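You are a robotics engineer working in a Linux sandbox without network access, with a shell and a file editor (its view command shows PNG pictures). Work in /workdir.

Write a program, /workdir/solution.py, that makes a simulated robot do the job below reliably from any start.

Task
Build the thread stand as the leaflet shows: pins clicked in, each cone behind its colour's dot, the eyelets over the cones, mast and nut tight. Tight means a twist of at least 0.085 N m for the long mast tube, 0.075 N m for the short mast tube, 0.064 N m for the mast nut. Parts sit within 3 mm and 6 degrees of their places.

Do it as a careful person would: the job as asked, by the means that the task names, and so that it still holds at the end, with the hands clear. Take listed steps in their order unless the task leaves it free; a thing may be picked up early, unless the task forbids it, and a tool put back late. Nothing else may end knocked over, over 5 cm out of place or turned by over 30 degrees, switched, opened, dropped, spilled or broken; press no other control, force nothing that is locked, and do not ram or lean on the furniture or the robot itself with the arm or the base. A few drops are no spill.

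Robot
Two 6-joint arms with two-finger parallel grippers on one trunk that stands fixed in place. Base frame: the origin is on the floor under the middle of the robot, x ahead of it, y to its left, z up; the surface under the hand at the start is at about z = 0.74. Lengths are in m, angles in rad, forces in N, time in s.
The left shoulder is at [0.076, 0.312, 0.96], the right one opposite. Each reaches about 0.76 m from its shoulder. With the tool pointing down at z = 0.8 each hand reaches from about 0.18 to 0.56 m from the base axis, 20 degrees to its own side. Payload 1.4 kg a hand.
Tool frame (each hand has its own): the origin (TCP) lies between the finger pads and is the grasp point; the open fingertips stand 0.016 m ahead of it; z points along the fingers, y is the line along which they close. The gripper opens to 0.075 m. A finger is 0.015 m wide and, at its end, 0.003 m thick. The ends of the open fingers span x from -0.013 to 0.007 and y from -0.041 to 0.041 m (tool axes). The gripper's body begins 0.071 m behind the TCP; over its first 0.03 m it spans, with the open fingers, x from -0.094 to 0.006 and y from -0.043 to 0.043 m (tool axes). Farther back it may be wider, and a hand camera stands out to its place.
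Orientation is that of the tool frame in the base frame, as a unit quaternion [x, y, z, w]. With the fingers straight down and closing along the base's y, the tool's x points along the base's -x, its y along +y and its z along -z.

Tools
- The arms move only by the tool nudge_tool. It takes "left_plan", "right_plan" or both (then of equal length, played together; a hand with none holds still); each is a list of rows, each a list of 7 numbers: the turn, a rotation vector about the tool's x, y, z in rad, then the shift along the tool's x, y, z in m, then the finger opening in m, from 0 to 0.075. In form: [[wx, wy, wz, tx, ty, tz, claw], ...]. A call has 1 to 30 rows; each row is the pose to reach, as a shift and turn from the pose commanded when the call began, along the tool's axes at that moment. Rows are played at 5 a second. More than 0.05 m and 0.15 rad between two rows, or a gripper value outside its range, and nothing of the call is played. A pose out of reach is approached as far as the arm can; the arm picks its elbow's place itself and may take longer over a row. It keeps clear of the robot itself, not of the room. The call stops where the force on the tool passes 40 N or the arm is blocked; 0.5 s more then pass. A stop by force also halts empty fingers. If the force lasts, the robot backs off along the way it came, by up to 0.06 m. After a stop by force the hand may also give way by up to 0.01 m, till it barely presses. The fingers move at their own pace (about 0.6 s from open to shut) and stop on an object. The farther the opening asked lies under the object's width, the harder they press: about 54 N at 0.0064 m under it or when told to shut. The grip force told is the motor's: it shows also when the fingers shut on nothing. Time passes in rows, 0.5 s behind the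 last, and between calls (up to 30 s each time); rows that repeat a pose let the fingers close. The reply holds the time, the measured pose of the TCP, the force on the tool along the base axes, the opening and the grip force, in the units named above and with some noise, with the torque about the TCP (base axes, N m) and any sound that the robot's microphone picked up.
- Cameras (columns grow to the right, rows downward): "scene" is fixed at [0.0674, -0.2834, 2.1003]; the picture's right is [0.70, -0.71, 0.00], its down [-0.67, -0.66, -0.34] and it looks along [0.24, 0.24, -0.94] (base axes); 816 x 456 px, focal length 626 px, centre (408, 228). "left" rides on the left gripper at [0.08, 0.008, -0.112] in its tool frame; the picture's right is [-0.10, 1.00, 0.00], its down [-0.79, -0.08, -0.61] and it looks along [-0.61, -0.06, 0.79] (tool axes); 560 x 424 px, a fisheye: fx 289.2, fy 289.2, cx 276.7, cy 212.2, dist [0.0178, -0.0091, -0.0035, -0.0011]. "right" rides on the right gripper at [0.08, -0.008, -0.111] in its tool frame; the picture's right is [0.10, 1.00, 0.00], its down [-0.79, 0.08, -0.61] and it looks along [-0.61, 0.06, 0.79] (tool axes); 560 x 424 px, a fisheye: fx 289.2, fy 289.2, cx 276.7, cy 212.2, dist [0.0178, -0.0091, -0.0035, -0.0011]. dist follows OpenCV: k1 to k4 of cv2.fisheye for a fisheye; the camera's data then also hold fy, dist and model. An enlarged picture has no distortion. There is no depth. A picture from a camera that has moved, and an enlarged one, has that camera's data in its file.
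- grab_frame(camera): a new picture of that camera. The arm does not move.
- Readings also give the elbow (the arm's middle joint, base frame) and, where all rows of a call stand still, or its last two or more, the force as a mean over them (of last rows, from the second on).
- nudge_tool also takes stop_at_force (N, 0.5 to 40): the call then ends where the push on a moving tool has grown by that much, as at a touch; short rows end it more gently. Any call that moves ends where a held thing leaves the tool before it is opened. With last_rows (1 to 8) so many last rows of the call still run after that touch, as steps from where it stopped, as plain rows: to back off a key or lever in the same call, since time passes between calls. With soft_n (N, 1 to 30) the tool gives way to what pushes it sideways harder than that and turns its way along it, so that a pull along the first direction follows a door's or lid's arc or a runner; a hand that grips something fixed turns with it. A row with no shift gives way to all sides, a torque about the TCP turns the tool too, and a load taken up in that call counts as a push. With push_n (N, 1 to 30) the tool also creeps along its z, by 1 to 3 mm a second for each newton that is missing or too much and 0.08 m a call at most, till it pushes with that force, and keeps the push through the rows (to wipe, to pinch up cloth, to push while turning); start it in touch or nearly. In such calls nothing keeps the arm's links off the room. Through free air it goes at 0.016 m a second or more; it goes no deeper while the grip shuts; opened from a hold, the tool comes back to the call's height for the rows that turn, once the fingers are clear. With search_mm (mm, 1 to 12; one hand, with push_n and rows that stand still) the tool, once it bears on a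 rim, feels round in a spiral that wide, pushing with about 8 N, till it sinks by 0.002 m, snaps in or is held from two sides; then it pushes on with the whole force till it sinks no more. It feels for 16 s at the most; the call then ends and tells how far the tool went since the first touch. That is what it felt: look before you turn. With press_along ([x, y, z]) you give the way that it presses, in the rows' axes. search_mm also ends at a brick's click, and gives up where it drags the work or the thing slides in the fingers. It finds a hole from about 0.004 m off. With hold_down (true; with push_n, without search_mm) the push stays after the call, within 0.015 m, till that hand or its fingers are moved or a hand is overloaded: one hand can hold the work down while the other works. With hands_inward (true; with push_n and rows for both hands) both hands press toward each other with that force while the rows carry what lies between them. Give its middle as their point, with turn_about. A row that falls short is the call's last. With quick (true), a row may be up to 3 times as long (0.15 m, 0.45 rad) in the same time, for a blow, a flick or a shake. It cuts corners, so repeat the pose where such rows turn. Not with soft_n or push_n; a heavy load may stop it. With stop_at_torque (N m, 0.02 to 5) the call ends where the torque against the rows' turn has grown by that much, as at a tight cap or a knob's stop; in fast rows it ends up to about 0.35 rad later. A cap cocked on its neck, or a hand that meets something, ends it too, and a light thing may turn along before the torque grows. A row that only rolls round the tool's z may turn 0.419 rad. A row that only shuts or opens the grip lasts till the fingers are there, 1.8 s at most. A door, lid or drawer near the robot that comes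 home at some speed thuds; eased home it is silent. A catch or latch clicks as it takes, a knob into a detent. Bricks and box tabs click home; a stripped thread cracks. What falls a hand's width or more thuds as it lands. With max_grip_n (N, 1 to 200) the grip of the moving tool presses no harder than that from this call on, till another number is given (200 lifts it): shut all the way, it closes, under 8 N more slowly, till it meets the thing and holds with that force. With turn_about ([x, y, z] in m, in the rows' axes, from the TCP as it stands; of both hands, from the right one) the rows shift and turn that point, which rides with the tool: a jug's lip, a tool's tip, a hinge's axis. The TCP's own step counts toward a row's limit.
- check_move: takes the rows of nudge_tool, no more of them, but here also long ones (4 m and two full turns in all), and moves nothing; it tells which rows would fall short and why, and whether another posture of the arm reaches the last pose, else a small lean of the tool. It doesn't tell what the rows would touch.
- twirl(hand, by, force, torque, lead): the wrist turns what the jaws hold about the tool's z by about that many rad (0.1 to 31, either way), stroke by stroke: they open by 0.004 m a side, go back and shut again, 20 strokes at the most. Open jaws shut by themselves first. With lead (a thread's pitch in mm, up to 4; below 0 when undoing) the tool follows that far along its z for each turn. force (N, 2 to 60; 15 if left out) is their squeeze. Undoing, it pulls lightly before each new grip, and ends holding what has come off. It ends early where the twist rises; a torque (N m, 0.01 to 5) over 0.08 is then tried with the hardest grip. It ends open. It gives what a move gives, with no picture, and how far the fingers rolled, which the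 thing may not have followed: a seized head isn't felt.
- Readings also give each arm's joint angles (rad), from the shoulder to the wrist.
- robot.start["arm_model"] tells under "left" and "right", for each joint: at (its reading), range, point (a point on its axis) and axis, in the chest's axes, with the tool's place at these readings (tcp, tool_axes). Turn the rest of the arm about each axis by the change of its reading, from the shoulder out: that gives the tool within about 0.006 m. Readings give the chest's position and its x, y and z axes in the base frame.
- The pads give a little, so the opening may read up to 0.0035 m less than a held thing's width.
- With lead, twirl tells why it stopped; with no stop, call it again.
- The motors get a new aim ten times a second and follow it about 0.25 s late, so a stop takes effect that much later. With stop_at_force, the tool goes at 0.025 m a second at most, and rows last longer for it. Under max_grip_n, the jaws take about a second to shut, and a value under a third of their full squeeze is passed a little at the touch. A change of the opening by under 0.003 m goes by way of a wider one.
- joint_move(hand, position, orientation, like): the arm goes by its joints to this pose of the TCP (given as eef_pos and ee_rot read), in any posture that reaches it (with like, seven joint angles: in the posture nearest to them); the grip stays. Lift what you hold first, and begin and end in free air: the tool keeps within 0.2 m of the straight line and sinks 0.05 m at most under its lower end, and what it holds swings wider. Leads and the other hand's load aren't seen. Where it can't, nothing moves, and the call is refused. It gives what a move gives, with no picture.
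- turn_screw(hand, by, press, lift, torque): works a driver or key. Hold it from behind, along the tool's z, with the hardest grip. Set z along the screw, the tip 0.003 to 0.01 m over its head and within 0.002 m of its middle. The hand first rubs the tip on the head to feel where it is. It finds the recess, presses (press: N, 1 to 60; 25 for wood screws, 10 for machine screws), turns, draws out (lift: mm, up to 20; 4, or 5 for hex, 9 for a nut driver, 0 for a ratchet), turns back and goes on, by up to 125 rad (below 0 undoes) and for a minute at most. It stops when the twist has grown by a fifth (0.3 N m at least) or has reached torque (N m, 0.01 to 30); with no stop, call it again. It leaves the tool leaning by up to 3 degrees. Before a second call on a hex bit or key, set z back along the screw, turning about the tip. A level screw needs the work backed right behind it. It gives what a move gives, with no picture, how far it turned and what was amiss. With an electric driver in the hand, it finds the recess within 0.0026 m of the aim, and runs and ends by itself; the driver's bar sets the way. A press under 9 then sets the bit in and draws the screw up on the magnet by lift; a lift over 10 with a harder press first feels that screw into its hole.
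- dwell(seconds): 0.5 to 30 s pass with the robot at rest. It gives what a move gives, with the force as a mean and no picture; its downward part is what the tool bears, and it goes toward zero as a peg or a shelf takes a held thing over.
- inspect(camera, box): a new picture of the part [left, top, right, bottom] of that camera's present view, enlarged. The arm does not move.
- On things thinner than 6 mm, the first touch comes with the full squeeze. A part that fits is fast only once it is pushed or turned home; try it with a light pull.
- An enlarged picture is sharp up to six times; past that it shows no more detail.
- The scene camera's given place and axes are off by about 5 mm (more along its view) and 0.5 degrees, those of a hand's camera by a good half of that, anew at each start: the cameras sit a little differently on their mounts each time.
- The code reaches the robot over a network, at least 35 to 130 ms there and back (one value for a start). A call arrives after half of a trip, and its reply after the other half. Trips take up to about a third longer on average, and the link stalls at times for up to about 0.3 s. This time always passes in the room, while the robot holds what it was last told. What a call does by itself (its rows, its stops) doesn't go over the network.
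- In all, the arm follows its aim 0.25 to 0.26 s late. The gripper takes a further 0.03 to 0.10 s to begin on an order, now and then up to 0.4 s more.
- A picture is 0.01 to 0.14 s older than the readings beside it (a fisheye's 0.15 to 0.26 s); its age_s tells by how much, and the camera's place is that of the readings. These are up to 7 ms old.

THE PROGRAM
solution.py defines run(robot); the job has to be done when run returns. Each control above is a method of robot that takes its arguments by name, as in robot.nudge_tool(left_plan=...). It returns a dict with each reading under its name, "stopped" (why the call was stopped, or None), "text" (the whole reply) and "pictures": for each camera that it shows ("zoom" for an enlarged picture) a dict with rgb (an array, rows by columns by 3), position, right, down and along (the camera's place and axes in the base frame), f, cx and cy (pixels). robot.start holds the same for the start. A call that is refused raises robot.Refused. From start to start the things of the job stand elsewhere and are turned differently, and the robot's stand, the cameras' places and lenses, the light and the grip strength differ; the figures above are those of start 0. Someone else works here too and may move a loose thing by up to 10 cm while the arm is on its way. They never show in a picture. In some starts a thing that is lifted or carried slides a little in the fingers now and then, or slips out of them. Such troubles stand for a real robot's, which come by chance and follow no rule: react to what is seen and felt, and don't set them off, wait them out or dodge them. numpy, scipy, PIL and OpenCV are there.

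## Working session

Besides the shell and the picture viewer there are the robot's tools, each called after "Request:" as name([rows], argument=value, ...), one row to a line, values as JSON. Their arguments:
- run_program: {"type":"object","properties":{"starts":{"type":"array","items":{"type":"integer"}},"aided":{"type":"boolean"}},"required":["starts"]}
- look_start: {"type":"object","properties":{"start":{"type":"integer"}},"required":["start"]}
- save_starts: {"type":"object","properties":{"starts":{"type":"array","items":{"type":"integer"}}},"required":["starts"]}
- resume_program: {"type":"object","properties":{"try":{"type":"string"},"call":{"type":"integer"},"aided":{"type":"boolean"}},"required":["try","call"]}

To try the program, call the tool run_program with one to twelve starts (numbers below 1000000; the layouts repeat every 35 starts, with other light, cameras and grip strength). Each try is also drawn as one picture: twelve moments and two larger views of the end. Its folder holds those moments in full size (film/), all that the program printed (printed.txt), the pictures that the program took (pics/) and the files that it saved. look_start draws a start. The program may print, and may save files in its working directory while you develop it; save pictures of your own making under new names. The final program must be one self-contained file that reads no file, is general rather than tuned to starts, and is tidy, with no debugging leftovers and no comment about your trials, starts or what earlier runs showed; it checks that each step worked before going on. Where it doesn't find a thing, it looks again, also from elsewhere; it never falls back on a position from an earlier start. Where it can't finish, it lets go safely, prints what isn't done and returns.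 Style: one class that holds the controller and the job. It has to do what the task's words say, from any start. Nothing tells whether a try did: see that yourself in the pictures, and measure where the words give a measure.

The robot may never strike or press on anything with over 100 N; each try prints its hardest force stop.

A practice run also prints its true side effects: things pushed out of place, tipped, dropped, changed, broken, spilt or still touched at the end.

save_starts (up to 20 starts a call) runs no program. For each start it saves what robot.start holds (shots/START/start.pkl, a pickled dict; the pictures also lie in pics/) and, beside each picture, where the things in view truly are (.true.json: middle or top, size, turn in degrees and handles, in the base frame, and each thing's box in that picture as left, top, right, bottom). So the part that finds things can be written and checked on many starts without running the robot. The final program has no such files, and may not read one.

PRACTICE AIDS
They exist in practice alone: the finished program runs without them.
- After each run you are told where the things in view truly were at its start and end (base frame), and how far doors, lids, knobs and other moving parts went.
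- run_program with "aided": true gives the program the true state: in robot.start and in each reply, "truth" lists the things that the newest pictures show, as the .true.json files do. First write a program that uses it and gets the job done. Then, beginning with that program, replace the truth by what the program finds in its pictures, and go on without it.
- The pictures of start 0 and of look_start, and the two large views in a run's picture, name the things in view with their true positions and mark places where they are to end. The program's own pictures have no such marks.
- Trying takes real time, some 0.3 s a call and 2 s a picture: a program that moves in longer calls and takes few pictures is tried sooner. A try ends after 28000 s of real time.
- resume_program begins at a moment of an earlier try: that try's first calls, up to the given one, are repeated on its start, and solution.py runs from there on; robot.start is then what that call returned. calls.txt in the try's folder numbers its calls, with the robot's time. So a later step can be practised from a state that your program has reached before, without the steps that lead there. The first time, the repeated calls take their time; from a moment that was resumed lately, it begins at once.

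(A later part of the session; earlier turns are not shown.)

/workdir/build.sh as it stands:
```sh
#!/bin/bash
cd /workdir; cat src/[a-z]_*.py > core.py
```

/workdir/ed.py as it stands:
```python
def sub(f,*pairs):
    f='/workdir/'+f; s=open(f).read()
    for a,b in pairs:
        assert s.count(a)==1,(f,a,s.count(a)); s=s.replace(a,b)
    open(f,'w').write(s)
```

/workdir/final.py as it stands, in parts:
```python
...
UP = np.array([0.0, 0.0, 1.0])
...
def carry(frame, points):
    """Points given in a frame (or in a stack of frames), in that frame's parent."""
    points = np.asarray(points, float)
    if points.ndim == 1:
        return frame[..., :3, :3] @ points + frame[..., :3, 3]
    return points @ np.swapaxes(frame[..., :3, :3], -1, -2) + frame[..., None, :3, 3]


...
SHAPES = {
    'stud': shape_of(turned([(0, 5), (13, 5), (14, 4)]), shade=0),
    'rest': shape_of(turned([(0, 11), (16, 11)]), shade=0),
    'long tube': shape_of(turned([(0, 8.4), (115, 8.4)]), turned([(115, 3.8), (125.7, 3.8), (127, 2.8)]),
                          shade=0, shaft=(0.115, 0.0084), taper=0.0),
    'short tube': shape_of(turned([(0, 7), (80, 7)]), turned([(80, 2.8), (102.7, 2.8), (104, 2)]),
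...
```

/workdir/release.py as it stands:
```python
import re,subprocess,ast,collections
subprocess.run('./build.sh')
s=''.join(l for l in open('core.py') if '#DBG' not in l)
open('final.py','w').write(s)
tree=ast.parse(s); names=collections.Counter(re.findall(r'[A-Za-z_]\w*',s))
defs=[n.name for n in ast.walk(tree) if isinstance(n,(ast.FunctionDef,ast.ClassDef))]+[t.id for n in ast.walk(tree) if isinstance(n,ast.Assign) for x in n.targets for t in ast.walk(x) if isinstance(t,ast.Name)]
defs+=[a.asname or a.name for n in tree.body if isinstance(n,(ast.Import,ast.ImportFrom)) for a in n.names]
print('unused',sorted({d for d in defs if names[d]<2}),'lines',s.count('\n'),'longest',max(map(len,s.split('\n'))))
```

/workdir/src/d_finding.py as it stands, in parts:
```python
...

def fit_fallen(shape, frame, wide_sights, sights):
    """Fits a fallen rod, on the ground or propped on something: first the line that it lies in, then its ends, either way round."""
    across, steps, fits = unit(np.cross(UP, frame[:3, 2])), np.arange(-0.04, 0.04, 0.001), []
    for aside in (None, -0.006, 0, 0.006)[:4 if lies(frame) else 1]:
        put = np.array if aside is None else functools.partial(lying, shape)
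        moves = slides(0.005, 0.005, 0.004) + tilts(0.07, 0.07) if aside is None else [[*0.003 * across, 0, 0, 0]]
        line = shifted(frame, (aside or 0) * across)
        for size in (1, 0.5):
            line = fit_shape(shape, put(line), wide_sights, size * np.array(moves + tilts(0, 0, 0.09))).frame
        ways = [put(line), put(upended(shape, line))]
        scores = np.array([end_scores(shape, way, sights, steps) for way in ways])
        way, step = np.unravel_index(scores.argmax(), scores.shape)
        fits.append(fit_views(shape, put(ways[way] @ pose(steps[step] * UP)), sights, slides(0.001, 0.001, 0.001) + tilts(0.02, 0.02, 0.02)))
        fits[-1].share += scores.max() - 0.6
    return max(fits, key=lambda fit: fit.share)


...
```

```bash
cd /workdir; cat src/o_job.py
```

```text
    # ------------------------------------------------------------ taking up and putting down

    def holds(self, side):
        return not self.slipped and self.gap(side) > 0.4 * HANDLING[self.arms[side].held.kind].width

    def sight(self, side, part, frame, more=()):
        """An enlarged picture of a part in a pose, with what may hide it there."""
        return self.zoom(side, [*carry(frame, SHAPES[part.kind].cloud), *more], 25), self.screens(side, [part])

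    def pick_up(self, plan):
        """Takes up a part as planned, after a last look at it. True if the hand then holds it."""
        part, side, arm = plan.part, plan.side, self.arms[plan.side]
        handling, shape, frame = HANDLING[part.kind], SHAPES[part.kind], plan.tool @ inverse(plan.grasp)
        self.park(OTHER[side])
        if not self.travel(side, plan.tool @ pose(-STAND_OFF * UP), plan.opening):
            arm.barred.append(plan.tool)
            return False
        usual = np.array(slides(0.0025, 0.0025, 0.001) + sways(part, frame, 0.03))
        fit = fit_either(shape, frame, [self.sight(side, part, frame)], usual, usual * [1.5, 1.5, 3, 1.7, 1.7, 1.7])
        print('  pick', side, 'at', mm(frame[:3, 3]), 'axis', frame[:3, 2].round(2), 'fit', mm(fit.frame[:3, 3] - frame[:3, 3]), round(fit.share, 2), round(fit.seen))  #DBG
        hold = plan.grasp[2, 3] * UP
        confirmed = part.doubted is not None and np.abs((frame - part.doubted)[:3, 2:] * [1, 30]).max() < 0.18
        if fit.share > 0.3:
            frame = (fit.frame if part.kind == 'arm' else settled(shape, fit.frame) if lies(frame)
                     else shifted(frame, carry(fit.frame, hold) - carry(frame, hold)))
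            frame = shifted(frame, max(0, carry(fit.frame - frame, hold)[2]) * UP) if is_rod(shape) else frame
        elif fit.seen > 10 and not confirmed:
            part.doubted = frame
            self.find_again(part, frame[:3, 3])
            return False
        part.doubted, tool = None, frame @ plan.grasp
        shut = self.close_in(side, tool, STAND_OFF) and self.play(side, [self.aim(side)] * 3, 0.0, max_grip_n=handling.squeeze)
        print('  shut', mm(self.gap(side)), self.reply[side + '_finger_force'], mm(self.tool(side)[:3, 3] - tool[:3, 3]), 'trim', mm(arm.trim), self.tr(part, frame))  #DBG
        if not (shut and 0.4 * handling.width < self.gap(side) < handling.width + 0.007):
            arm.barred.append(plan.tool)
            self.draw_back(side, plan.opening)
            self.find_again(part, frame[:3, 3])
            return False
        part.frame, part.grip, arm.held, self.slipped = frame, inverse(self.tool(side)) @ frame, part, False
        part.grip[1, 3] -= carry(part.grip, hold)[1]
        self.lift(side)
        return True

    def lift(self, side):
        """Lifts the held part until it is clear: straight up, or slanting away where it stands close under the robot's trunk."""
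        part = self.arms[side].held
        under = outside(self.trunk(side), carry(part.frame, SHAPES[part.kind].cloud) + LIFT * UP).min() < 0.012
        tools = shifted(self.aim(side), np.outer([0.003, 0.01, 0.02, *np.arange(LIFT, 0.12, 0.015)], [0.6 * under, 0, 1]))
        clear = self.clearance(side, tools[3:], self.gap(side), self.surroundings(side), part) > 0.006
        self.play(side, tools[:4 + np.argmax(clear & (self.joints_for(side, tools[3:])[1] > 0.02))])

    def draw_back(self, side, opening):
        """Eases off, opens the fingers and draws them back."""
        tool = self.tool(side)
        self.play(side, [tool])
        self.play(side, [tool] * 3 + list(tool @ pose(np.outer([-0.1, -0.3, -0.6, -1, -1], STAND_OFF * UP))), opening)

    def let_go(self, side):
        part = self.arms[side].held
        part.frame, self.arms[side].held = self.frame_of(part), None
        self.draw_back(side, HANDLING[part.kind].opening)

    def spun_grasps(self, part):
        """The grasps that the present grip on a part amounts to, as the part may be turned any way about its axis."""
        return pose(turn=about(2, np.arange(0, 1 if part.kind == 'arm' else 360, 5) * DEG)) @ inverse(part.grip)

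    def set_down(self, side, frames):
        """Puts the held part down in the first of some resting poses that it can be brought to."""
        part = self.arms[side].held
        self.park(OTHER[side])
        for frame in frames:
            tools = (frame if part.kind == 'arm' else levelled(frame)) @ self.spun_grasps(part)
            efforts = self.efforts(side, part, tools[None], HANDLING[part.kind].opening, LIFT)[0]
            tool = tools[efforts.argmin()]
            if efforts.min() < np.inf and self.travel(side, shifted(tool, LIFT * UP)) and self.holds(side):
                depth = REST_DEPTH * (frame is part.home)
                self.come_down(side, tool @ part.grip, depth, (0.025, 0.016, 0.01, 0.006))
                spot = self.enter(side, tool @ part.grip, depth, PECKS) if depth else tool @ part.grip
                if spot is not None:
                    for height in (0.003, 0, -0.003):
                        self.feed(side, spot, height, 0)
                    self.let_go(side)
                    part.frame = shifted(part.frame, (spot - part.frame)[2, 3] * UP)
            if self.arms[side].held is None or not self.holds(side):
                return
        raise RuntimeError('there is no place to put down the %s' % part.kind)

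    # ------------------------------------------------------------ bringing a part to its seat

    def stacked_at(self, seat):
        """The seated parts on a seat's axis."""
        return [part for part in self.parts if part.seat is not None and np.allclose(part.seat[:2, 3], seat[:2, 3])]

    def guide_of(self, errand):
        """The seated part that another one goes onto; None for a hole."""
        return next((part for part in self.stacked_at(errand.seat) if part.kind == errand.guide), None)

    def find_guide(self, view, errand):
        """Where the top of a part's guide is due, and by how much a view shows it elsewhere (None if it does not show)."""
        guide, due = self.guide_of(errand), carry(self.plate, errand.seat[:3, 3] * [1, 1, 0])
        if guide is None:
            marks = carry(self.plate, MARKS)
            free = ~blocked(self.screens(view.side), view.pose[:3, 3], marks + 0.001 * UP, 0.002).any(axis=1)
            hits, pixels = measure_marks(view, [k for k in np.argsort(np.linalg.norm(marks - due, axis=1))[:4] if free[k]])
            print('   marks', view.side, list(map(int, hits)), mm(on_level(view, pixels, marks[hits, 2:]) - marks[hits]).tolist() if hits else '')  #DBG
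            return due, on_level(view, pixels[0], marks[hits[0], 2]) - marks[hits[0]] if hits else None
        shape, frame = SHAPES[guide.kind], self.frame_of(guide)
        fit = fit_shape(shape, frame, [(view, self.screens(view.side, [guide]))],
                        slides(0.0025, 0.0025, 0.001) + sways(guide, frame, 0.015))
        due = carry(frame, shape.height * UP)
        print('   guide', view.side, guide.kind, mm(carry(fit.frame, shape.height * UP) - due), round(fit.share, 2), round(fit.seen))  #DBG
        return due, carry(fit.frame, shape.height * UP) - due if fit.share > 0.33 else None

    def look_down(self, side, errand):
        """A sight of the held part together with the mouth of its guide, and that mouth's place."""
        part, guide = self.arms[side].held or self.arms[OTHER[side]].held, self.guide_of(errand)
        mouth = carry(self.plate, errand.seat[:3, 3] + errand.depth * UP)
        top = mouth if guide is None else carry(self.frame_of(guide), SHAPES[guide.kind].height * UP)
        more = [top - 0.03 * UP] if guide else [*(top + circle(4, 0.012)), top - [0.045, 0, 0]]
        return self.sight(side, part, self.frame_of(part), more), top

    def line_up(self, side, errand):
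        """Measures with both cameras how the held part stands to its guide, and corrects the grip by it.
        Gives how far off its model this arm finds the guide."""
        part, other = self.arms[side].held, OTHER[side]
        shape, frame, tool = SHAPES[part.kind], self.frame_of(part), self.tool(side)
        own, top = self.look_down(side, errand)
        due, offset = self.find_guide(own[0], errand)
        sights, offset = ([], np.zeros(3)) if offset is None else ([own], offset)
        eyes, points = [view.pose[:3, 3] for view, _ in sights], np.array([top, frame[:3, 3] - 0.005 * UP])
        while len(sights) < 2 and len(eyes) < 3 and self.look_at([other], points, [part, *self.stacked_at(errand.seat)], eyes, (15, 25, 35, 50)):
            view, screens = self.look_down(other, errand)[0]
            eyes.append(view.pose[:3, 3])
            seen = self.find_guide(view, errand)[1]
            if seen is not None:
                sights.append((redirected(view, due + seen, due + offset), screens))
        self.park(other)
        if len(sights) < 2 and not any(sight is own for sight in sights):
            sights.append(own)
        usual = slides(0.002, 0.002, 0.002) + sways(part, frame, 0.03)
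        pivot = np.r_[np.cross(tool[:3, 1], carry(frame, shape.middle) - tool[:3, 3]), tool[:3, 1]]
        slid = usual + [0.2 * pivot] + [[*0.006 * tool[:3, k], 0, 0, 0] for k in (0, 2)]
        fit = fit_either(shape, frame, sights, usual, slid)
        fit = fit_lengthwise(shape, fit, sights, usual) if is_rod(shape) else fit
        print('   held', len(sights), *[(mm(f.frame[:3, 3] - frame[:3, 3]).tolist(), (f.frame[:2, 2] / DEG).round(1).tolist(), round(float(f.share), 2), round(f.seen)) for f in (fit,)], self.tr(part, fit.frame))  #DBG
        if fit.share > 0.3:
            part.grip = inverse(tool) @ fit.frame
        return offset

    def hover(self, side, errand):
        """Brings the held part over its guide. Gives its seat, turned as suits the hand, and how far above it to let go."""
        part = self.arms[side].held
        for _ in range(4):
            grasps = self.spun_grasps(part)
            efforts, early = (row[0] for row in self.seat_efforts(side, part, errand, grasps[None]))
            k, before = efforts.argmin(), part.grip
            seat = self.plate @ errand.seat @ grasps[k] @ part.grip
            print('  hover', round(efforts[k], 2), early[k], 'heading', round(np.degrees(np.arctan2(*(seat @ inverse(before))[[0, 1], 1] * [-1, 1]))))  #DBG
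            if efforts[k] == np.inf or not self.travel(side, shifted(seat, (errand.depth + HOVER) * UP) @ inverse(part.grip)) or not self.holds(side):
                break
            self.come_down(side, seat, errand.depth, (HOVER, HOVER - 0.002, HOVER - 0.004))
            seat = shifted(seat, self.line_up(side, errand))
            if apart(before, part.grip)[0] < 0.007 and np.linalg.norm(before[:3, 2] - part.grip[:3, 2]) < 4 * DEG:
                return seat, early[k]
        return None, None

    def feed(self, side, seat, height, gains):
        """Brings the held part to a height over a pose, and gives the height that it has got to."""
        arm = self.arms[side]
        self.steer(side, shifted(seat, height * UP) @ inverse(arm.held.grip), np.array(gains))
        print('   feed', mm(height), mm(self.frame_of(arm.held)[:3, 3] - seat[:3, 3]), (self.frame_of(arm.held)[:2, 2] / DEG).round(1), self.reply[side + '_force'], mm(arm.trim))  #DBG
        return (self.frame_of(arm.held) - seat)[2, 3]

    def come_down(self, side, seat, depth, heights):
        """Lowers the held part through free air, ever more nearly over the mouth of its seat."""
        for height in heights:
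            self.feed(side, seat, depth + height, (0.6, 0.6, 0.5))

    def enter(self, side, seat, depth, pecks):
        """Sets the held part down on one spot after another until it sinks into the mouth of its seat.
        Gives the seat as shifted to that spot, or None."""
        arm = self.arms[side]
        for spot in shifted(seat, pecks):
            for height in (0.005, 0.003):
                self.feed(side, spot, depth + height, (0.6, 0.6, 0))
            in_air, height, reached = arm.trim, 0.001, 0.001
            while height > min(reached, 0.001) - 0.0058 and reached > -0.0025:
                reached = self.feed(side, spot, depth + height, (0.5, 0.5, 0) if height > -0.002 else 0) - depth
                height -= 0.002
            if not self.holds(side):
                break
            if reached <= -0.0025:
                return spot
            print('   PECK')  #DBG
            self.peek(side, arm.held)  #DBG
            arm.trim = in_air
            self.feed(side, spot, depth + 0.008, 0)
        return None

    def bear_down(self, side, tools, force):
        """Takes the tool through poses while the foot of the held part pushes down with a force."""
        arm = self.arms[side]
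        angles = [pushing(arm, q, arm.held.grip[:3, 3], force) for q in self.joints_for(side, np.array(tools))[0]]
        self.play(side, true_frames(arm, np.array(angles), arm.fit)[0])

    def wiggle(self, side, tool, radius):
        """Takes the held part round a circle and twists it to and fro, as far as there is room, to free it where it binds."""
        part, phase = self.arms[side].held, np.arange(12) * np.pi / 5.5
        foot, around = (tool @ part.grip)[:3, 3], self.surroundings(side)
        for twist in np.array([0] if HANDLING[part.kind].thread else [3] if part.kind == 'arm' else [12, 8, 4]) * DEG:
            ends = swung(self.tool(side), foot, np.array([0, -twist, twist]))
            clear = self.clearance(side, ends, self.gap(side), around)
            if clear.min() > min(0.005, clear[0] - 0.001) and self.joints_for(side, ends)[1].min() > 0.01:
                break
        print('   WIGGLE')  #DBG
        self.bear_down(side, [tool, *shifted(swung(tool, foot, twist * np.sin(2 * phase)), radius * about(2, phase)[:, :, 0]), tool], 2)

    def slide_home(self, side, seat, depth, end):
        """Lowers the held part along its guide to a height over its seat. True if it got there."""
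        arm, trim = self.arms[side], self.arms[side].trim
        for height in (*np.arange(depth - 0.012, end, -0.008), end - 0.002):
            for radius in (0.002, 0.003, 0.004, None):
                reached = self.feed(side, seat, height, (0.2, 0.2, 0))
                if reached < max(height + 0.004, end + 0.002):
                    break
                arm.trim = trim
                if radius is None or not self.holds(side):
                    return False
                self.wiggle(side, shifted(seat, (reached - 0.001) * UP) @ inverse(arm.held.grip), radius)
        arm.trim = trim
        return self.holds(side)

    def press_home(self, side, seat, depth):
        """Presses the held pin into its hole, harder and harder. True if it clicked."""
        part, clicks, height, force = self.arms[side].held, self.clicks, depth - 0.005, 2
        while force < 13 and height > -0.006 and self.clicks == clicks:
            self.bear_down(side, [shifted(seat, height * UP) @ inverse(part.grip)] * 2, force)
            reached = (self.frame_of(part) - seat)[2, 3]
            print('   press', mm(height), force, mm(self.frame_of(part)[:3, 3] - seat[:3, 3]), (self.frame_of(part)[:2, 2] / DEG).round(1), self.reply[side + '_force'])  #DBG
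            height, force = min(height, reached - 0.001), force + (1 if reached < height else 2.5)
        self.feed(side, seat, height, 0)
        return self.clicks > clicks

    def lower(self, side, errand, seat, end, pecks):
        """Brings the held part from over its guide down to a height over its seat. True if it got there."""
        self.come_down(side, seat, errand.depth, (0.013, 0.01, 0.007))
        if errand.guide is None:
            due, offset = self.find_guide(self.look_down(side, errand)[0][0], errand)
            print('   second look', None if offset is None else mm(due + offset - seat[:3, 3])[:2])  #DBG
            seat = seat if offset is None else shifted(seat, (due + offset - seat[:3, 3]) * [1, 1, 0])
        seat = self.enter(side, seat, errand.depth, pecks)
        if seat is None:
            return False
        return self.press_home(side, seat, errand.depth) if errand.kind == 'pin' else self.slide_home(side, seat, errand.depth, end)

    def mount(self, side, errand):
        """Puts the held part on its seat and lets go. Where it will not go on, it stays in the hand."""
        part = self.arms[side].held
        thread = HANDLING[part.kind].thread
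        for count in (7, 7, 19, 19):
            seat, early = self.hover(side, errand)
            if seat is None:
                return
            if self.lower(side, errand, seat, thread.run if thread else early, PECKS[:count]):
                if thread:
                    self.play(side, swung(self.aim(side), seat[:3, 3], -np.arange(1, 7) * 0.13), stop_at_torque=0.2)
                self.let_go(side)
                part.seat = errand.seat
                return
            if not self.holds(side):
                return
            rise = (seat - self.frame_of(part))[2, 3] + errand.depth + HOVER
            self.play(side, shifted(self.tool(side), np.outer(np.linspace(0, rise, 6), UP)))

    def seen_at(self, side, part, frame):
        """Looks whether a part is in a pose, if need be from more sides. Gives where it is; None if it is not about there."""
        shape, sights, best = SHAPES[part.kind], [], Record(share=0.3, frame=None)
        moves = slides(0.002, 0.002, 0.003) + sways(part, frame, 0.02)
        for attempt in range(3):
            if attempt:
                eyes = [view.pose[:3, 3] for view, _ in sights]
                side = self.look_at(SIDES, carry(frame, shape.middle[None]), self.stacked_at(part.seat), eyes, (15, 25, 35, 50))
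            if side:
                sights.append(self.sight(side, part, frame))
                fit = fit_views(shape, frame, sights, moves)
                best = fit if fit.share > min(best.share, 0.4) else best
                print('  seen', side, mm(fit.frame[:3, 3] - frame[:3, 3]), (spin_of(fit.frame[:3, :3] @ frame[:3, :3].T) / DEG).round(1), round(fit.share, 2), round(fit.seen), self.tr(part, frame))  #DBG
            if best.share > 0.38 and not self.amiss(part, best.frame, frame):
                break
        return best.frame

    def amiss(self, part, frame, due):
        """Whether a part that is seen in a pose has not gone all the way down, or is turned from where it belongs."""
        proud = frame[2, 3] - due[2, 3] > (0.0035 if HANDLING[part.kind].thread else 0.006)
        return proud or (part.kind == 'arm' and turned_by(frame, due) > 2 * DEG)

    # ------------------------------------------------------------ tightening

    def stroke(self, side, tools, opening):
        """Turns what the fingers pinch through some poses, lets go there and comes back. The fingers slip once it is tight.
        Gives the twist that they last bore: the torque before they open, less the joints' friction that is left after."""
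        self.play(side, tools[1:], pace=0.08)
        twist = self.reply[side + '_wrist_torque'][2]
        print('   stroke', len(tools), mm(self.gap(side)), self.reply[side + '_finger_force'], twist, self.reply[side + '_force'], mm(self.tool(side)[:3, 3] - tools[-1][:3, 3]), mm(self.arms[side].trim), end=' ')  #DBG
        self.play(side, [self.aim(side)] * 2, opening)
        twist -= self.reply[side + '_wrist_torque'][2]
        print('twist %.2f' % twist, [(t['name'][:6], t['yaw']) for t in self.truth if t['centre'][2] > 0.82 and 'cone' not in t['name']])  #DBG
        self.play(side, tools[::-1], pace=0.13)
        self.make_up(side, tools[0], 0.4)
        return twist

    def tighten(self, part):
        """Turns a threaded part, stroke by stroke, until the fingers have twice slipped at well over the twist that is asked."""
        handling, plan = HANDLING[part.kind], self.plan_strokes(part)
        thread, side, seat, sights = handling.thread, plan.side, self.frame_of(part), []
        loose = shifted(seat, thread.run * UP)
        self.park(OTHER[side])
        for grasp in plan.grasps[[-1, 0]]:
            if not self.travel(side, pose(seat[:3, 3]) @ grasp @ pose(-0.035 * UP), handling.opening):
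                raise RuntimeError('the %s cannot be reached for turning' % part.kind)
            self.play(side, [self.aim(side)] * 2)
            sights.append(self.sight(side, part, loose))
        fit = fit_shape(SHAPES[part.kind], loose, sights, slides(0.0025, 0.0025, 0.001) + sways(part, loose, 0.015))
        axis = carry(fit.frame if fit.share > 0.35 else seat, handling.hold[0] * UP)[:2]
        tools = shifted(pose([*axis, seat[2, 3]]) @ plan.grasps, np.outer(np.linspace(0.0005, -0.0005, len(plan.grasps)), UP))
        print('  tighten', side, len(tools), mm(fit.frame[:3, 3] - loose[:3, 3]), round(fit.share, 2), self.tr(part, seat))  #DBG
        turns, twists, steady = 0.0, [], self.close_in(side, tools[0], 0.035)
        while steady and sum(twist > TIGHT for twist in twists[-4:]) < 2:
            self.play(side, [tools[0]] * 2, 0.0, max_grip_n=thread.squeeze * (1.4 if turns > thread.turns + 0.8 else 1))
            steady = turns < 1.6 * thread.turns + 1 and abs(self.gap(side) - handling.width) < 0.005
            if steady:
                sweep = tools[:max(6, int(2 * np.pi * (thread.turns - turns) / STROKE_STEP) * (max(twists[-2:], default=0) < TIGHT))]
                twists.append(self.stroke(side, sweep, handling.opening))
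                turns += (len(sweep) - 1) * STROKE_STEP / (2 * np.pi)
        self.draw_back(side, handling.opening)
        print('The %s has borne a twist of %.2f N m.' % (part.kind, max(twists[-4:], default=0)))
        if not steady or turns > 0.8 * thread.turns:
            return steady
        frame = self.seen_at(side, part, seat)
        return frame is not None and not self.amiss(part, frame, seat)

    def locate_plate(self):
        """Measures anew where the plate stands, since turning the mast may shift it a little."""
        eyes = []
        for _ in range(3):
            side = self.look_at(SIDES, MARKS[:4], (), eyes, (45, 55, 65))
            if side:
                view = self.take(side)
                eyes.append(view.pose[:3, 3])
                hits, pixels = match_marks(view)
                hits, pixels = (hits, pixels) if hits else measure_marks(view, range(4))
                if len(hits) >= 3:
                    seen, due = on_level(view, pixels, 0), MARKS[hits]
                    turn = about(2, np.angle(np.vdot(*((points - points.mean(axis=0))[:, :2] @ [1, 1j] for points in (due, seen)))))
                    self.plate = pose(seen.mean(axis=0) - turn @ due.mean(axis=0), turn)
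                    print('  plate', side, len(hits), mm(self.plate[:3, 3]), np.degrees(spin_of(turn)[2]).round(2))  #DBG
                    return

    # ------------------------------------------------------------ the job

    def fit_part(self, errand):
        """Does one step of the leaflet, and sees to it that it worked."""
        thread = HANDLING[errand.kind].thread
        for _ in range(TRIES):
            self.keep_watch()
            plan = self.plan(errand)
            part, side, arm = plan.part, plan.side, self.arms[plan.side]
            print(errand.name, 't', self.reply['t'], 'call', self.calls, side, 'lean', round(np.degrees(np.arccos(-plan.grasp[2, 2]))), round(plan.effort, 1), [mm(f[:3, 3]) for f in plan.stages[:1]], 'ROUGH' * plan.rough)  #DBG
            if not self.pick_up(plan):
                continue
            if self.holds(side) and not plan.stages:
                self.mount(side, errand)
            if arm.held and self.holds(side):
                self.set_down(side, itertools.chain(plan.stages, self.resting_places(part)))
            if arm.held:
                print('The %s has slipped out of the hand.' % errand.name)
            if arm.held or plan.rough or lies(self.frame_of(part)):
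                place, arm.held = self.frame_of(part)[:3, 3], None
                self.find_again(part, place)
            if part.seat is None:
                continue
            if part.kind == 'pin':
                return
            due = shifted(self.frame_of(part), (thread.run if thread else 0) * UP)
            frame = self.seen_at(side, part, due)
            if frame is None:
                self.find_again(part, due[:3, 3])
            elif self.amiss(part, frame, due):
                part.frame, part.seat = frame, None
            elif not thread or self.tighten(part) or self.tighten(part):
                if thread:
                    self.locate_plate()
                return
            else:
                raise RuntimeError('the %s does not draw tight' % errand.name)
        raise RuntimeError('the %s does not go to its seat' % errand.name)

    def check_eyelets(self):
        """Looks whether the guide arm has kept its heading while the nut was tightened."""
        part = next(part for part in self.parts if part.kind == 'arm')
        due = self.frame_of(part)
        frame = self.seen_at(None, part, due)
        if frame is None or turned_by(frame, due) > 5 * DEG:
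            print('Not done: the eyelets are not seen to be over the cones.')

    def withdraw(self):
        """Puts down whatever is still held, and takes both hands clear."""
        for side, arm in self.arms.items():
            try:
                if arm.held and self.holds(side):
                    self.set_down(side, self.resting_places(arm.held))
                self.park(side)
            except (RuntimeError, self.robot.Refused) as trouble:
                print('While withdrawing: %s.' % trouble)

    def build(self):
        left_to_do = list(ERRANDS)
        try:
            self.take_stock()
            self.stocked()  #DBG
            while left_to_do:
                self.fit_part(left_to_do[0])
                print('Done: %s.' % left_to_do.pop(0).name)
                self.checkpoint('e%d' % (len(ERRANDS) - len(left_to_do)))  #DBG
            self.check_eyelets()
        except (RuntimeError, self.robot.Refused) as trouble:
            print('Stopped: %s. Not done: %s.' % (trouble, ', '.join(errand.name for errand in left_to_do)))
        self.withdraw()


def run(robot):
    ThreadStandBuilder(robot).build()
```

```bash
cd /workdir; sed -n 520,625p src/m_class.py
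```

```text
            found = find_arm(views, cells, known, fallen)
        elif fallen:
            found = find_fallen(kind, views, earlier, cells, known)
        elif is_rod(SHAPES[kind]):
            found = find_rods(kind, views, earlier, cells, known, count)
        else:
            found = find_blobs(kind, colour or 'dark', views, cells, known, count)
        leaflet = faces_of(1000 * self.leaflet)[None]
        return sorted((one for one in found if outside(leaflet, one.frame[:3, 3]) > 0), key=lambda one: -one.score)

    def look_closer(self, part, frame):
        """Looks from near by and from several sides at what may be a part. Gives the best fit of its outline."""
        shape, sides, views, sights = SHAPES[part.kind], SIDES, [], []
        middle, fallen = carry(frame, shape.middle), is_rod(shape) and frame[2, 2] < 0.99
        for _ in range(3):
            side = self.look_at(sides, carry(frame, shape.middle + np.outer([-0.3, 0.3], shape.span)), (), [view.pose[:3, 3] for view in views])
            if side:
                sides = [side]
                views.append(self.take(side))
                sights.append(self.sight(side, part, frame, middle + circle(8, 0.08 if fallen else 0.5 * shape.span.min() + 0.012)))
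        if fallen:
            best = fit_fallen(shape, frame, [(view, screens) for view, (_, screens) in zip(views, sights)], sights)
        else:
            found = self.candidates(part.kind, part.colour, 1, views, table_cells(0.004, middle, 0.13 if part.kind == 'arm' else 0.02))
            best = fit_closely(part, [frame, *(one.frame for one in found)], sights)
            if found and hasattr(shape, 'finned'):
                best.frame, best.share = best.frame if best.share > 0.28 else found[0].frame, max(best.share, found[0].score - 0.17)
        print('    closer', sides, len(sights), '%s %d %.2f %s' % (mm(carry(best.frame, shape.middle)), np.arccos(min(1, best.frame[2, 2])) / DEG, best.share, self.tr(part, best.frame)))  #DBG
        return best

    def find(self, part, views, cells, dismissed):
        """Gives a part the pose of the likeliest candidate that bears a closer look; so too the like parts that are missing."""
        shape, lost = SHAPES[part.kind], [one for one in self.missing() if (one.kind, one.colour) == (part.kind, part.colour)]
        rounds = [False] if part.home is None else [True] if part.kind == 'arm' else [False, True]
        for one in (one for fallen in rounds if lost for one in self.candidates(part.kind, part.colour, len(lost) + 5, views, cells, fallen)):
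            middle, room = carry(one.frame, shape.middle), 0.7 * shape.span.min() + 0.004
            taken = [carry(frame, other.middle) for other, frame in self.known()]
            if lost and one.score > FAINT and np.linalg.norm(taken + dismissed - middle, axis=1).min() > room:
                print('   cand', part.kind, part.colour, np.round(middle * 1000), round(np.degrees(np.arccos(min(1, one.frame[2, 2])))), round(one.score, 2), self.tr(part, one.frame))  #DBG
                if one.score < SURE or one.frame[2, 2] < 0.99 or views is not self.first_views:
                    fit = self.look_closer(part, one.frame)
                    one = Record(frame=settled(shape, fit.frame) if fit.share > 0.28 else one.frame,
                                 score=one.score + (fit.share - 0.2) * (fit.seen > 20))
                if one.score < LIKELY or np.linalg.norm(taken - carry(one.frame, shape.middle), axis=1).min() < room:
                    dismissed.append(middle)
                else:
                    lost.pop().frame = one.frame

    def search(self, views, cells, attempts):
        """Looks for every part whose place is not known: in some views first, then in more of the whole table."""
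        for attempt in range(attempts):
            if attempt and self.missing():
                cells = table_cells(0.005)
                views = self.survey(table_cells(0.04), views if attempt % 2 else (), times=4 + attempt // 3)
            for part in {(part.kind, part.colour): part for part in self.missing()}.values():
                self.find(part, views, cells, [])
                for view in views + self.first_views:
                    view.maps.clear()
        self.searching = False

    def find_again(self, part, place):
        """Looks for a part that is not where it was thought to be, first round that place."""
        print('Looking for the %s again.' % part.kind)
        part.frame, part.seat, part.lost_at = None, None, place
        for side in SIDES:
            self.park(side, OPEN)
        self.searching = True
        self.search(self.survey(table_cells(0.03, place, 0.13), times=4), table_cells(0.005, place, 0.16), 2)

    def keep_watch(self):
        """Looks whether the parts that stand about loose are still where they were, and finds those that are not."""
        for side in SIDES:
            self.park(side, OPEN)
        views = [Record(**{**vars(self.take(side)), 'reach': 0.7}) for side in SIDES if self.loose()]
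        for part in self.loose():
            shape, middle = SHAPES[part.kind], carry(part.frame, SHAPES[part.kind].middle)
            others = [carry(frame, piece) for other, frame in self.known([part]) for piece in other.pieces]
            clear = [view for view in (without(view, others, middle) for view in views) if shown(view, carry(part.frame, shape.hull)).mean() > 0.5]
            score = functools.partial(silhouette_scores, shape, part.colour or 'dark', views=3 * clear)
            print('   watch', part.kind, part.colour, len(clear), round(improve(shape, score, middle, part.frame[:3, 2], 0.004, 0).score, 2), self.tr(part, part.frame))  #DBG
            doubtful = clear and improve(shape, score, middle, part.frame[:3, 2], 0.004, 0).score < FAINT
            if doubtful and self.look_closer(part, part.frame).share < FAINT:
                self.find_again(part, middle)

    def at_hand(self, errand):
        """The parts that can serve for a step of the leaflet. While there are none, those that got lost are looked for again."""
        parts = [part for part in self.parts if (part.kind, part.colour) == (errand.kind, errand.colour) and part.seat is None]
        for _ in range(3):
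            if all(part.frame is None for part in parts):
                self.find_again(parts[0], parts[0].lost_at)
        if all(part.frame is None for part in parts):
            raise RuntimeError('the %s is not to be found' % errand.name)
        return [part for part in parts if part.frame is not None]

    def loose(self):
        return [part for part in self.parts if part.kind in ('cone', 'holder') and part.seat is None and part.frame is not None]

    def missing(self):
        return [part for part in self.parts if part.frame is None]
```

```bash
cd /workdir; python - <<'E'
from ed import sub
sub('src/d_finding.py',
("""def fit_fallen(shape, frame, wide_sights, sights):""",
'''def along_rim(shape, frame):
    """Whether a rod in some pose would lie along the board's rim, which is easily taken for one."""
    ends = carry(frame, np.outer([0, shape.height], UP))
    return (np.abs(np.abs(ends[:, :2] - [-0.04, 0]) - [0.15, 0.32]).max(axis=0) < 0.012).any()


def fit_fallen(shape, frame, wide_sights, sights):'''),
("fits[-1].share += scores.max() - 0.6\n", "fits[-1].share += scores.max() - 0.6 - 0.2 * along_rim(shape, fits[-1].frame)\n"))
E
bash build.sh; python release.py; python - <<'E'
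import final as f, numpy as np
s=f.SHAPES['pin']
print(s.height, s.middle, s.shaft)
for p,ax in (((0.112,0,-0.02),(0,1,0)),((0.05,0.0,0),(0,1,0)),((0,0.32,-0.02),(1,0,0)),((0.11,0,-0.02),(1,0,0))):
    fr=np.eye(4); fr[:3,3]=p; fr[:3,2]=ax
    print(f.along_rim(s,fr))
E
wc final.py; awk '{ if (length($0)>m) m=length($0)} END {print m}' final.py; grep -n "DBG\|truth\|/tmp\|open(" final.py | head; time python dry.py 3 | tail -20
```

```text
unused ['__init__'] lines 2303 longest 150
0.097 [0.     0.     0.0485] (0.095, 0.004)
True
False
True
False
  2303  15991 132144 final.py
150
3 cpu 12 t 1247 calls 754 pics 74 [] []
real	0m12.226s
user	0m12.075s
sys	0m0.148s
```

```bash
cd /workdir; cp final.py solution.py; cp final.py /tmp/final_035.py; rm -rf /tmp/src_035; cp -r src /tmp/src_035; nproc
```

```text
2
```

Request:
run_program(starts=[526,531,535,542,547,551], aided=false)

```text
start 526: the program ran to its end; ended at 1677 s after 1063 calls; force stops 0; side effects: none; picture: runs/035_start526/film.png
truly, at the start (base frame, m): cone holder middle [0.298, 0.25, 0.763], turned -159.0 degrees; cone holder middle [0.319, 0.034, 0.768], turned -150.0 degrees; cone holder middle [0.297, 0.163, 0.762], turned 140.0 degrees; cone holder middle [0.513, 0.318, 0.757], turned 78.0 degrees; overlock cone middle [0.45, -0.295, 0.801], turned -90.0 degrees; overlock cone middle [0.365, -0.21, 0.801], turned -90.0 degrees; overlock cone middle [0.365, -0.295, 0.801], turned -90.0 degrees; overlock cone middle [0.45, -0.21, 0.801], turned -90.0 degrees; thread guide arm middle [0.387, -0.03, 0.766], turned -90.0 degrees; spool pin middle [0.51, 0.15, 0.801], turned -90.0 degrees; spool pin middle [0.51, 0.198, 0.801], turned -90.0 degrees; spool pin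 middle [0.56, 0.174, 0.801], turned -90.0 degrees; spool pin middle [0.56, 0.222, 0.801], turned -90.0 degrees; long mast tube middle [0.55, -0.21, 0.814], turned -90.0 degrees; short mast tube middle [0.55, -0.28, 0.803], turned -90.0 degrees; mast nut middle [0.58, 0.25, 0.758], turned -90.0 degrees
truly, at the end (base frame, m): cone holder middle [0.504, 0.066, 0.789], turned -159.0 degrees; overlock cone middle [0.505, 0.067, 0.819], turned -101.0 degrees; overlock cone middle [0.504, 0.001, 0.819], turned -69.0 degrees; overlock cone middle [0.503, -0.063, 0.819], turned -91.0 degrees; overlock cone middle [0.503, -0.129, 0.819], turned -91.0 degrees; thread guide arm middle [0.526, -0.032, 0.971], turned -92.0 degrees; spool pin middle [0.503, 0.066, 0.807], turned -100.0 degrees; long mast tube middle [0.546, -0.032, 0.833], turned -76.0 degrees; short mast tube middle [0.546, -0.032, 0.936], turned -81.0 degrees; mast nut middle [0.546, -0.032, 0.985], turned 94.0 degrees
The long tube has borne a twist of 0.21 N m.
Done: long tube.
The short tube has borne a twist of 0.34 N m.
Done: short tube.
Done: pin.
Done: pin.
Done: pin.
Done: pin.
Done: holder.
Done: holder.
Done: holder.
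Done: holder.
Done: blue cone.
Done: red cone.
Done: green cone.
Done: yellow cone.
Done: arm.
The nut has borne a twist of 0.20 N m.
Done: nut.

start 531: the program ran to its end; ended at 1836 s after 1163 calls; force stops 0; side effects: none; picture: runs/035_start531/film.png
truly, at the start (base frame, m): cone holder middle [0.453, 0.375, 0.757], turned -141.0 degrees; cone holder middle [0.297, 0.229, 0.768], turned 27.0 degrees; cone holder middle [0.328, 0.359, 0.762], turned -45.0 degrees; cone holder middle [0.229, 0.09, 0.757], turned -65.0 degrees; overlock cone middle [0.4, -0.245, 0.801], turned -90.0 degrees; overlock cone middle [0.315, -0.16, 0.801], turned -90.0 degrees; overlock cone middle [0.315, -0.245, 0.801], turned -90.0 degrees; overlock cone middle [0.4, -0.16, 0.801], turned -90.0 degrees; thread guide arm middle [0.337, 0.02, 0.766], turned -90.0 degrees; spool pin middle [0.46, 0.2, 0.801], turned -90.0 degrees; spool pin middle [0.46, 0.248, 0.801], turned -90.0 degrees; spool pin middle [0.51, 0.224, 0.801], turned -90.0 degrees; spool pin middle [0.51, 0.272, 0.801], turned -90.0 degrees; long mast tube middle [0.5, -0.16, 0.814], turned -90.0 degrees; short mast tube middle [0.5, -0.23, 0.803], turned -90.0 degrees; mast nut middle [0.529, 0.316, 0.758], turned -27.0 degrees
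truly, at the end (base frame, m): overlock cone middle [0.454, 0.119, 0.819], turned -114.0 degrees; overlock cone middle [0.455, 0.053, 0.819], turned -69.0 degrees; overlock cone middle [0.454, -0.011, 0.819], turned -96.0 degrees; overlock cone middle [0.455, -0.076, 0.819], turned -91.0 degrees; thread guide arm middle [0.477, 0.02, 0.971], turned -91.0 degrees; spool pin middle [0.454, -0.012, 0.807], turned -51.0 degrees; spool pin middle [0.454, 0.053, 0.807], turned -121.0 degrees; long mast tube middle [0.497, 0.021, 0.833], turned -80.0 degrees; short mast tube middle [0.497, 0.021, 0.936], turned -90.0 degrees; mast nut middle [0.497, 0.021, 0.985], turned -119.0 degrees
The long tube has borne a twist of 0.32 N m.
Done: long tube.
The short tube has borne a twist of 0.18 N m.
Done: short tube.
Done: pin.
Done: pin.
Done: pin.
Done: pin.
The holder has slipped out of the hand.
Looking for the holder again.
Done: holder.
Done: holder.
Done: holder.
Looking for the holder again.
Looking for the holder again.
Done: holder.
Done: blue cone.
Done: red cone.
Done: green cone.
Done: yellow cone.
Done: arm.
The nut has borne a twist of 0.29 N m.
Done: nut.

start 535: the program ran to its end; ended at 1668 s after 1050 calls; force stops 0; side effects: none; picture: runs/035_start535/film.png
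truly, at the start (base frame, m): cone holder middle [0.344, 0.279, 0.768], turned 49.0 degrees; cone holder middle [0.196, 0.288, 0.757], turned -167.0 degrees; cone holder middle [0.525, 0.408, 0.762], turned 124.0 degrees; cone holder middle [0.428, 0.387, 0.768], turned -95.0 degrees; overlock cone middle [0.35, -0.195, 0.801], turned -90.0 degrees; overlock cone middle [0.265, -0.11, 0.801], turned -90.0 degrees; overlock cone middle [0.265, -0.195, 0.801], turned -90.0 degrees; overlock cone middle [0.35, -0.11, 0.801], turned -90.0 degrees; thread guide arm middle [0.287, 0.07, 0.766], turned -90.0 degrees; spool pin middle [0.41, 0.25, 0.801], turned -90.0 degrees; spool pin middle [0.41, 0.298, 0.801], turned -90.0 degrees; spool pin middle [0.46, 0.274, 0.801], turned -90.0 degrees; spool pin middle [0.46, 0.322, 0.801], turned -90.0 degrees; long mast tube middle [0.45, -0.11, 0.814], turned -90.0 degrees; short mast tube middle [0.45, -0.18, 0.803], turned -90.0 degrees; mast nut middle [0.48, 0.35, 0.758], turned -90.0 degrees
truly, at the end (base frame, m): overlock cone middle [0.405, 0.167, 0.819], turned -99.0 degrees; overlock cone middle [0.404, 0.102, 0.819], turned -74.0 degrees; overlock cone middle [0.405, 0.037, 0.819], turned -119.0 degrees; overlock cone middle [0.404, -0.029, 0.819], turned -90.0 degrees; thread guide arm middle [0.428, 0.069, 0.971], turned -91.0 degrees; long mast tube middle [0.448, 0.069, 0.833], turned -90.0 degrees; short mast tube middle [0.448, 0.069, 0.936], turned -51.0 degrees; mast nut middle [0.448, 0.069, 0.985], turned 54.0 degrees; thread stand job board middle [0.365, 0.07, 0.752], turned -90.0 degrees; thread stand base middle [0.41, 0.069, 0.767], turned -90.0 degrees
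The long tube has borne a twist of 0.27 N m.
Done: long tube.
The short tube has borne a twist of 0.38 N m.
Done: short tube.
Done: pin.
Done: pin.
Done: pin.
Done: pin.
Looking for the holder again.
Done: holder.
Done: holder.
Done: holder.
Done: holder.
Done: blue cone.
Done: red cone.
Done: green cone.
Done: yellow cone.
Done: arm.
The nut has borne a twist of 0.26 N m.
Done: nut.

start 542: the program ran to its end; ended at 1739 s after 1070 calls; force stops 0; side effects: none; picture: runs/035_start542/film.png
truly, at the start (base frame, m): cone holder middle [0.377, 0.21, 0.768], turned -2.0 degrees; cone holder middle [0.605, 0.329, 0.757], turned 155.0 degrees; cone holder middle [0.564, 0.39, 0.757], turned 77.0 degrees; cone holder middle [0.371, 0.368, 0.757], turned 0.0 degrees; overlock cone middle [0.4, -0.245, 0.801], turned -90.0 degrees; overlock cone middle [0.315, -0.16, 0.801], turned -90.0 degrees; overlock cone middle [0.315, -0.245, 0.801], turned -90.0 degrees; overlock cone middle [0.4, -0.16, 0.801], turned -90.0 degrees; thread guide arm middle [0.337, 0.02, 0.766], turned -90.0 degrees; spool pin middle [0.46, 0.2, 0.801], turned -90.0 degrees; spool pin middle [0.46, 0.248, 0.801], turned -90.0 degrees; spool pin middle [0.51, 0.224, 0.801], turned -90.0 degrees; spool pin middle [0.51, 0.272, 0.801], turned -90.0 degrees; long mast tube middle [0.5, -0.16, 0.814], turned -90.0 degrees; short mast tube middle [0.5, -0.23, 0.803], turned -90.0 degrees; mast nut middle [0.545, 0.297, 0.758], turned -87.0 degrees
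truly, at the end (base frame, m): overlock cone middle [0.454, 0.119, 0.819], turned -115.0 degrees; overlock cone middle [0.453, 0.053, 0.819], turned -69.0 degrees; overlock cone middle [0.453, -0.011, 0.819], turned -105.0 degrees; overlock cone middle [0.453, -0.075, 0.819], turned -90.0 degrees; thread guide arm middle [0.477, 0.021, 0.971], turned -90.0 degrees; spool pin middle [0.453, -0.012, 0.808], turned -20.0 degrees; long mast tube middle [0.497, 0.021, 0.833], turned -90.0 degrees; short mast tube middle [0.497, 0.021, 0.936], turned -45.0 degrees; mast nut middle [0.497, 0.021, 0.985], turned 105.0 degrees
The long tube has borne a twist of 0.24 N m.
Done: long tube.
The short tube has borne a twist of 0.20 N m.
Done: short tube.
Done: pin.
Done: pin.
Done: pin.
Done: pin.
Done: holder.
Done: holder.
Done: holder.
Done: holder.
Done: blue cone.
Done: red cone.
Done: green cone.
Done: yellow cone.
Done: arm.
The nut has borne a twist of 0.22 N m.
Done: nut.

start 547: the program ran to its end; ended at 1760 s after 1106 calls; force stops 0; side effects: none; picture: runs/035_start547/film.png
truly, at the start (base frame, m): cone holder middle [0.47, 0.327, 0.757], turned -113.0 degrees; cone holder middle [0.508, 0.235, 0.757], turned 31.0 degrees; cone holder middle [0.184, 0.301, 0.764], turned -23.0 degrees; cone holder middle [0.406, 0.308, 0.762], turned 75.0 degrees; overlock cone middle [0.3, -0.295, 0.801], turned -90.0 degrees; overlock cone middle [0.215, -0.21, 0.801], turned -90.0 degrees; overlock cone middle [0.215, -0.295, 0.801], turned -90.0 degrees; overlock cone middle [0.3, -0.21, 0.801], turned -90.0 degrees; thread guide arm middle [0.237, -0.03, 0.766], turned -90.0 degrees; spool pin middle [0.36, 0.15, 0.801], turned -90.0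 degrees; spool pin middle [0.36, 0.198, 0.801], turned -90.0 degrees; spool pin middle [0.41, 0.174, 0.801], turned -90.0 degrees; spool pin middle [0.41, 0.222, 0.801], turned -90.0 degrees; long mast tube middle [0.4, -0.21, 0.814], turned -90.0 degrees; short mast tube middle [0.4, -0.28, 0.803], turned -90.0 degrees; mast nut middle [0.43, 0.25, 0.758], turned -90.0 degrees
truly, at the end (base frame, m): overlock cone middle [0.355, 0.068, 0.819], turned -101.0 degrees; overlock cone middle [0.354, 0.0, 0.819], turned -20.0 degrees; overlock cone middle [0.355, -0.062, 0.819], turned 40.0 degrees; overlock cone middle [0.355, -0.127, 0.819], turned -105.0 degrees; thread guide arm middle [0.378, -0.031, 0.971], turned -90.0 degrees; long mast tube middle [0.398, -0.03, 0.833], turned -80.0 degrees; short mast tube middle [0.398, -0.03, 0.936], turned -51.0 degrees; mast nut middle [0.398, -0.03, 0.985], turned 36.0 degrees
The long tube has borne a twist of 0.15 N m.
Done: long tube.
The short tube has borne a twist of 0.45 N m.
Done: short tube.
Done: pin.
Looking for the cone again.
Done: pin.
Done: pin.
Done: pin.
Done: holder.
Done: holder.
Done: holder.
Looking for the holder again.
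Looking for the holder again.
Done: holder.
Done: blue cone.
Done: red cone.
Done: green cone.
Done: yellow cone.
Done: arm.
The nut has borne a twist of 0.28 N m.
Done: nut.

start 551: the program ran to its end; ended at 2324 s after 1489 calls; force stops 0; side effects: none; picture: runs/035_start551/film.png
truly, at the start (base frame, m): cone holder middle [0.499, 0.276, 0.757], turned 62.0 degrees; cone holder middle [0.465, 0.201, 0.768], turned 10.0 degrees; cone holder middle [0.248, 0.153, 0.763], turned 31.0 degrees; cone holder middle [0.396, 0.123, 0.768], turned -33.0 degrees; overlock cone middle [0.4, -0.345, 0.801], turned -90.0 degrees; overlock cone middle [0.315, -0.26, 0.801], turned -90.0 degrees; overlock cone middle [0.315, -0.345, 0.801], turned -90.0 degrees; overlock cone middle [0.4, -0.26, 0.801], turned -90.0 degrees; thread guide arm middle [0.337, -0.08, 0.766], turned -90.0 degrees; spool pin middle [0.46, 0.1, 0.801], turned -90.0 degrees; spool pin middle [0.46, 0.148, 0.801], turned -90.0 degrees; spool pin middle [0.51, 0.124, 0.801], turned -90.0 degrees; spool pin middle [0.51, 0.172, 0.801], turned -90.0 degrees; long mast tube middle [0.5, -0.26, 0.814], turned -90.0 degrees; short mast tube middle [0.5, -0.33, 0.803], turned -90.0 degrees; mast nut middle [0.53, 0.2, 0.758], turned -90.0 degrees
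truly, at the end (base frame, m): cone holder middle [0.457, 0.02, 0.789], turned 104.0 degrees; overlock cone middle [0.458, 0.02, 0.819], turned -97.0 degrees; overlock cone middle [0.457, -0.046, 0.819], turned -75.0 degrees; overlock cone middle [0.458, -0.11, 0.819], turned -77.0 degrees; overlock cone middle [0.458, -0.175, 0.819], turned -95.0 degrees; thread guide arm middle [0.487, -0.092, 0.971], turned -44.0 degrees; spool pin middle [0.456, 0.02, 0.807], turned -110.0 degrees; long mast tube middle [0.5, -0.077, 0.833], turned -75.0 degrees; short mast tube middle [0.5, -0.077, 0.936], turned -65.0 degrees; mast nut middle [0.5, -0.077, 0.985], turned 36.0 degrees; thread stand job board middle [0.416, -0.079, 0.752], turned -90.0 degrees
The long tube has borne a twist of 0.21 N m.
Done: long tube.
The short tube has borne a twist of 0.28 N m.
Done: short tube.
Done: pin.
Done: pin.
Done: pin.
Done: pin.
Looking for the holder again.
Done: holder.
Done: holder.
Done: holder.
Looking for the holder again.
Done: holder.
Done: blue cone.
Done: red cone.
Done: green cone.
The yellow cone has slipped out of the hand.
Looking for the cone again.
Done: yellow cone.
Done: arm.
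The nut has borne a twist of 0.32 N m.
Done: nut.
Not done: the eyelets are not seen to be over the cones.
```

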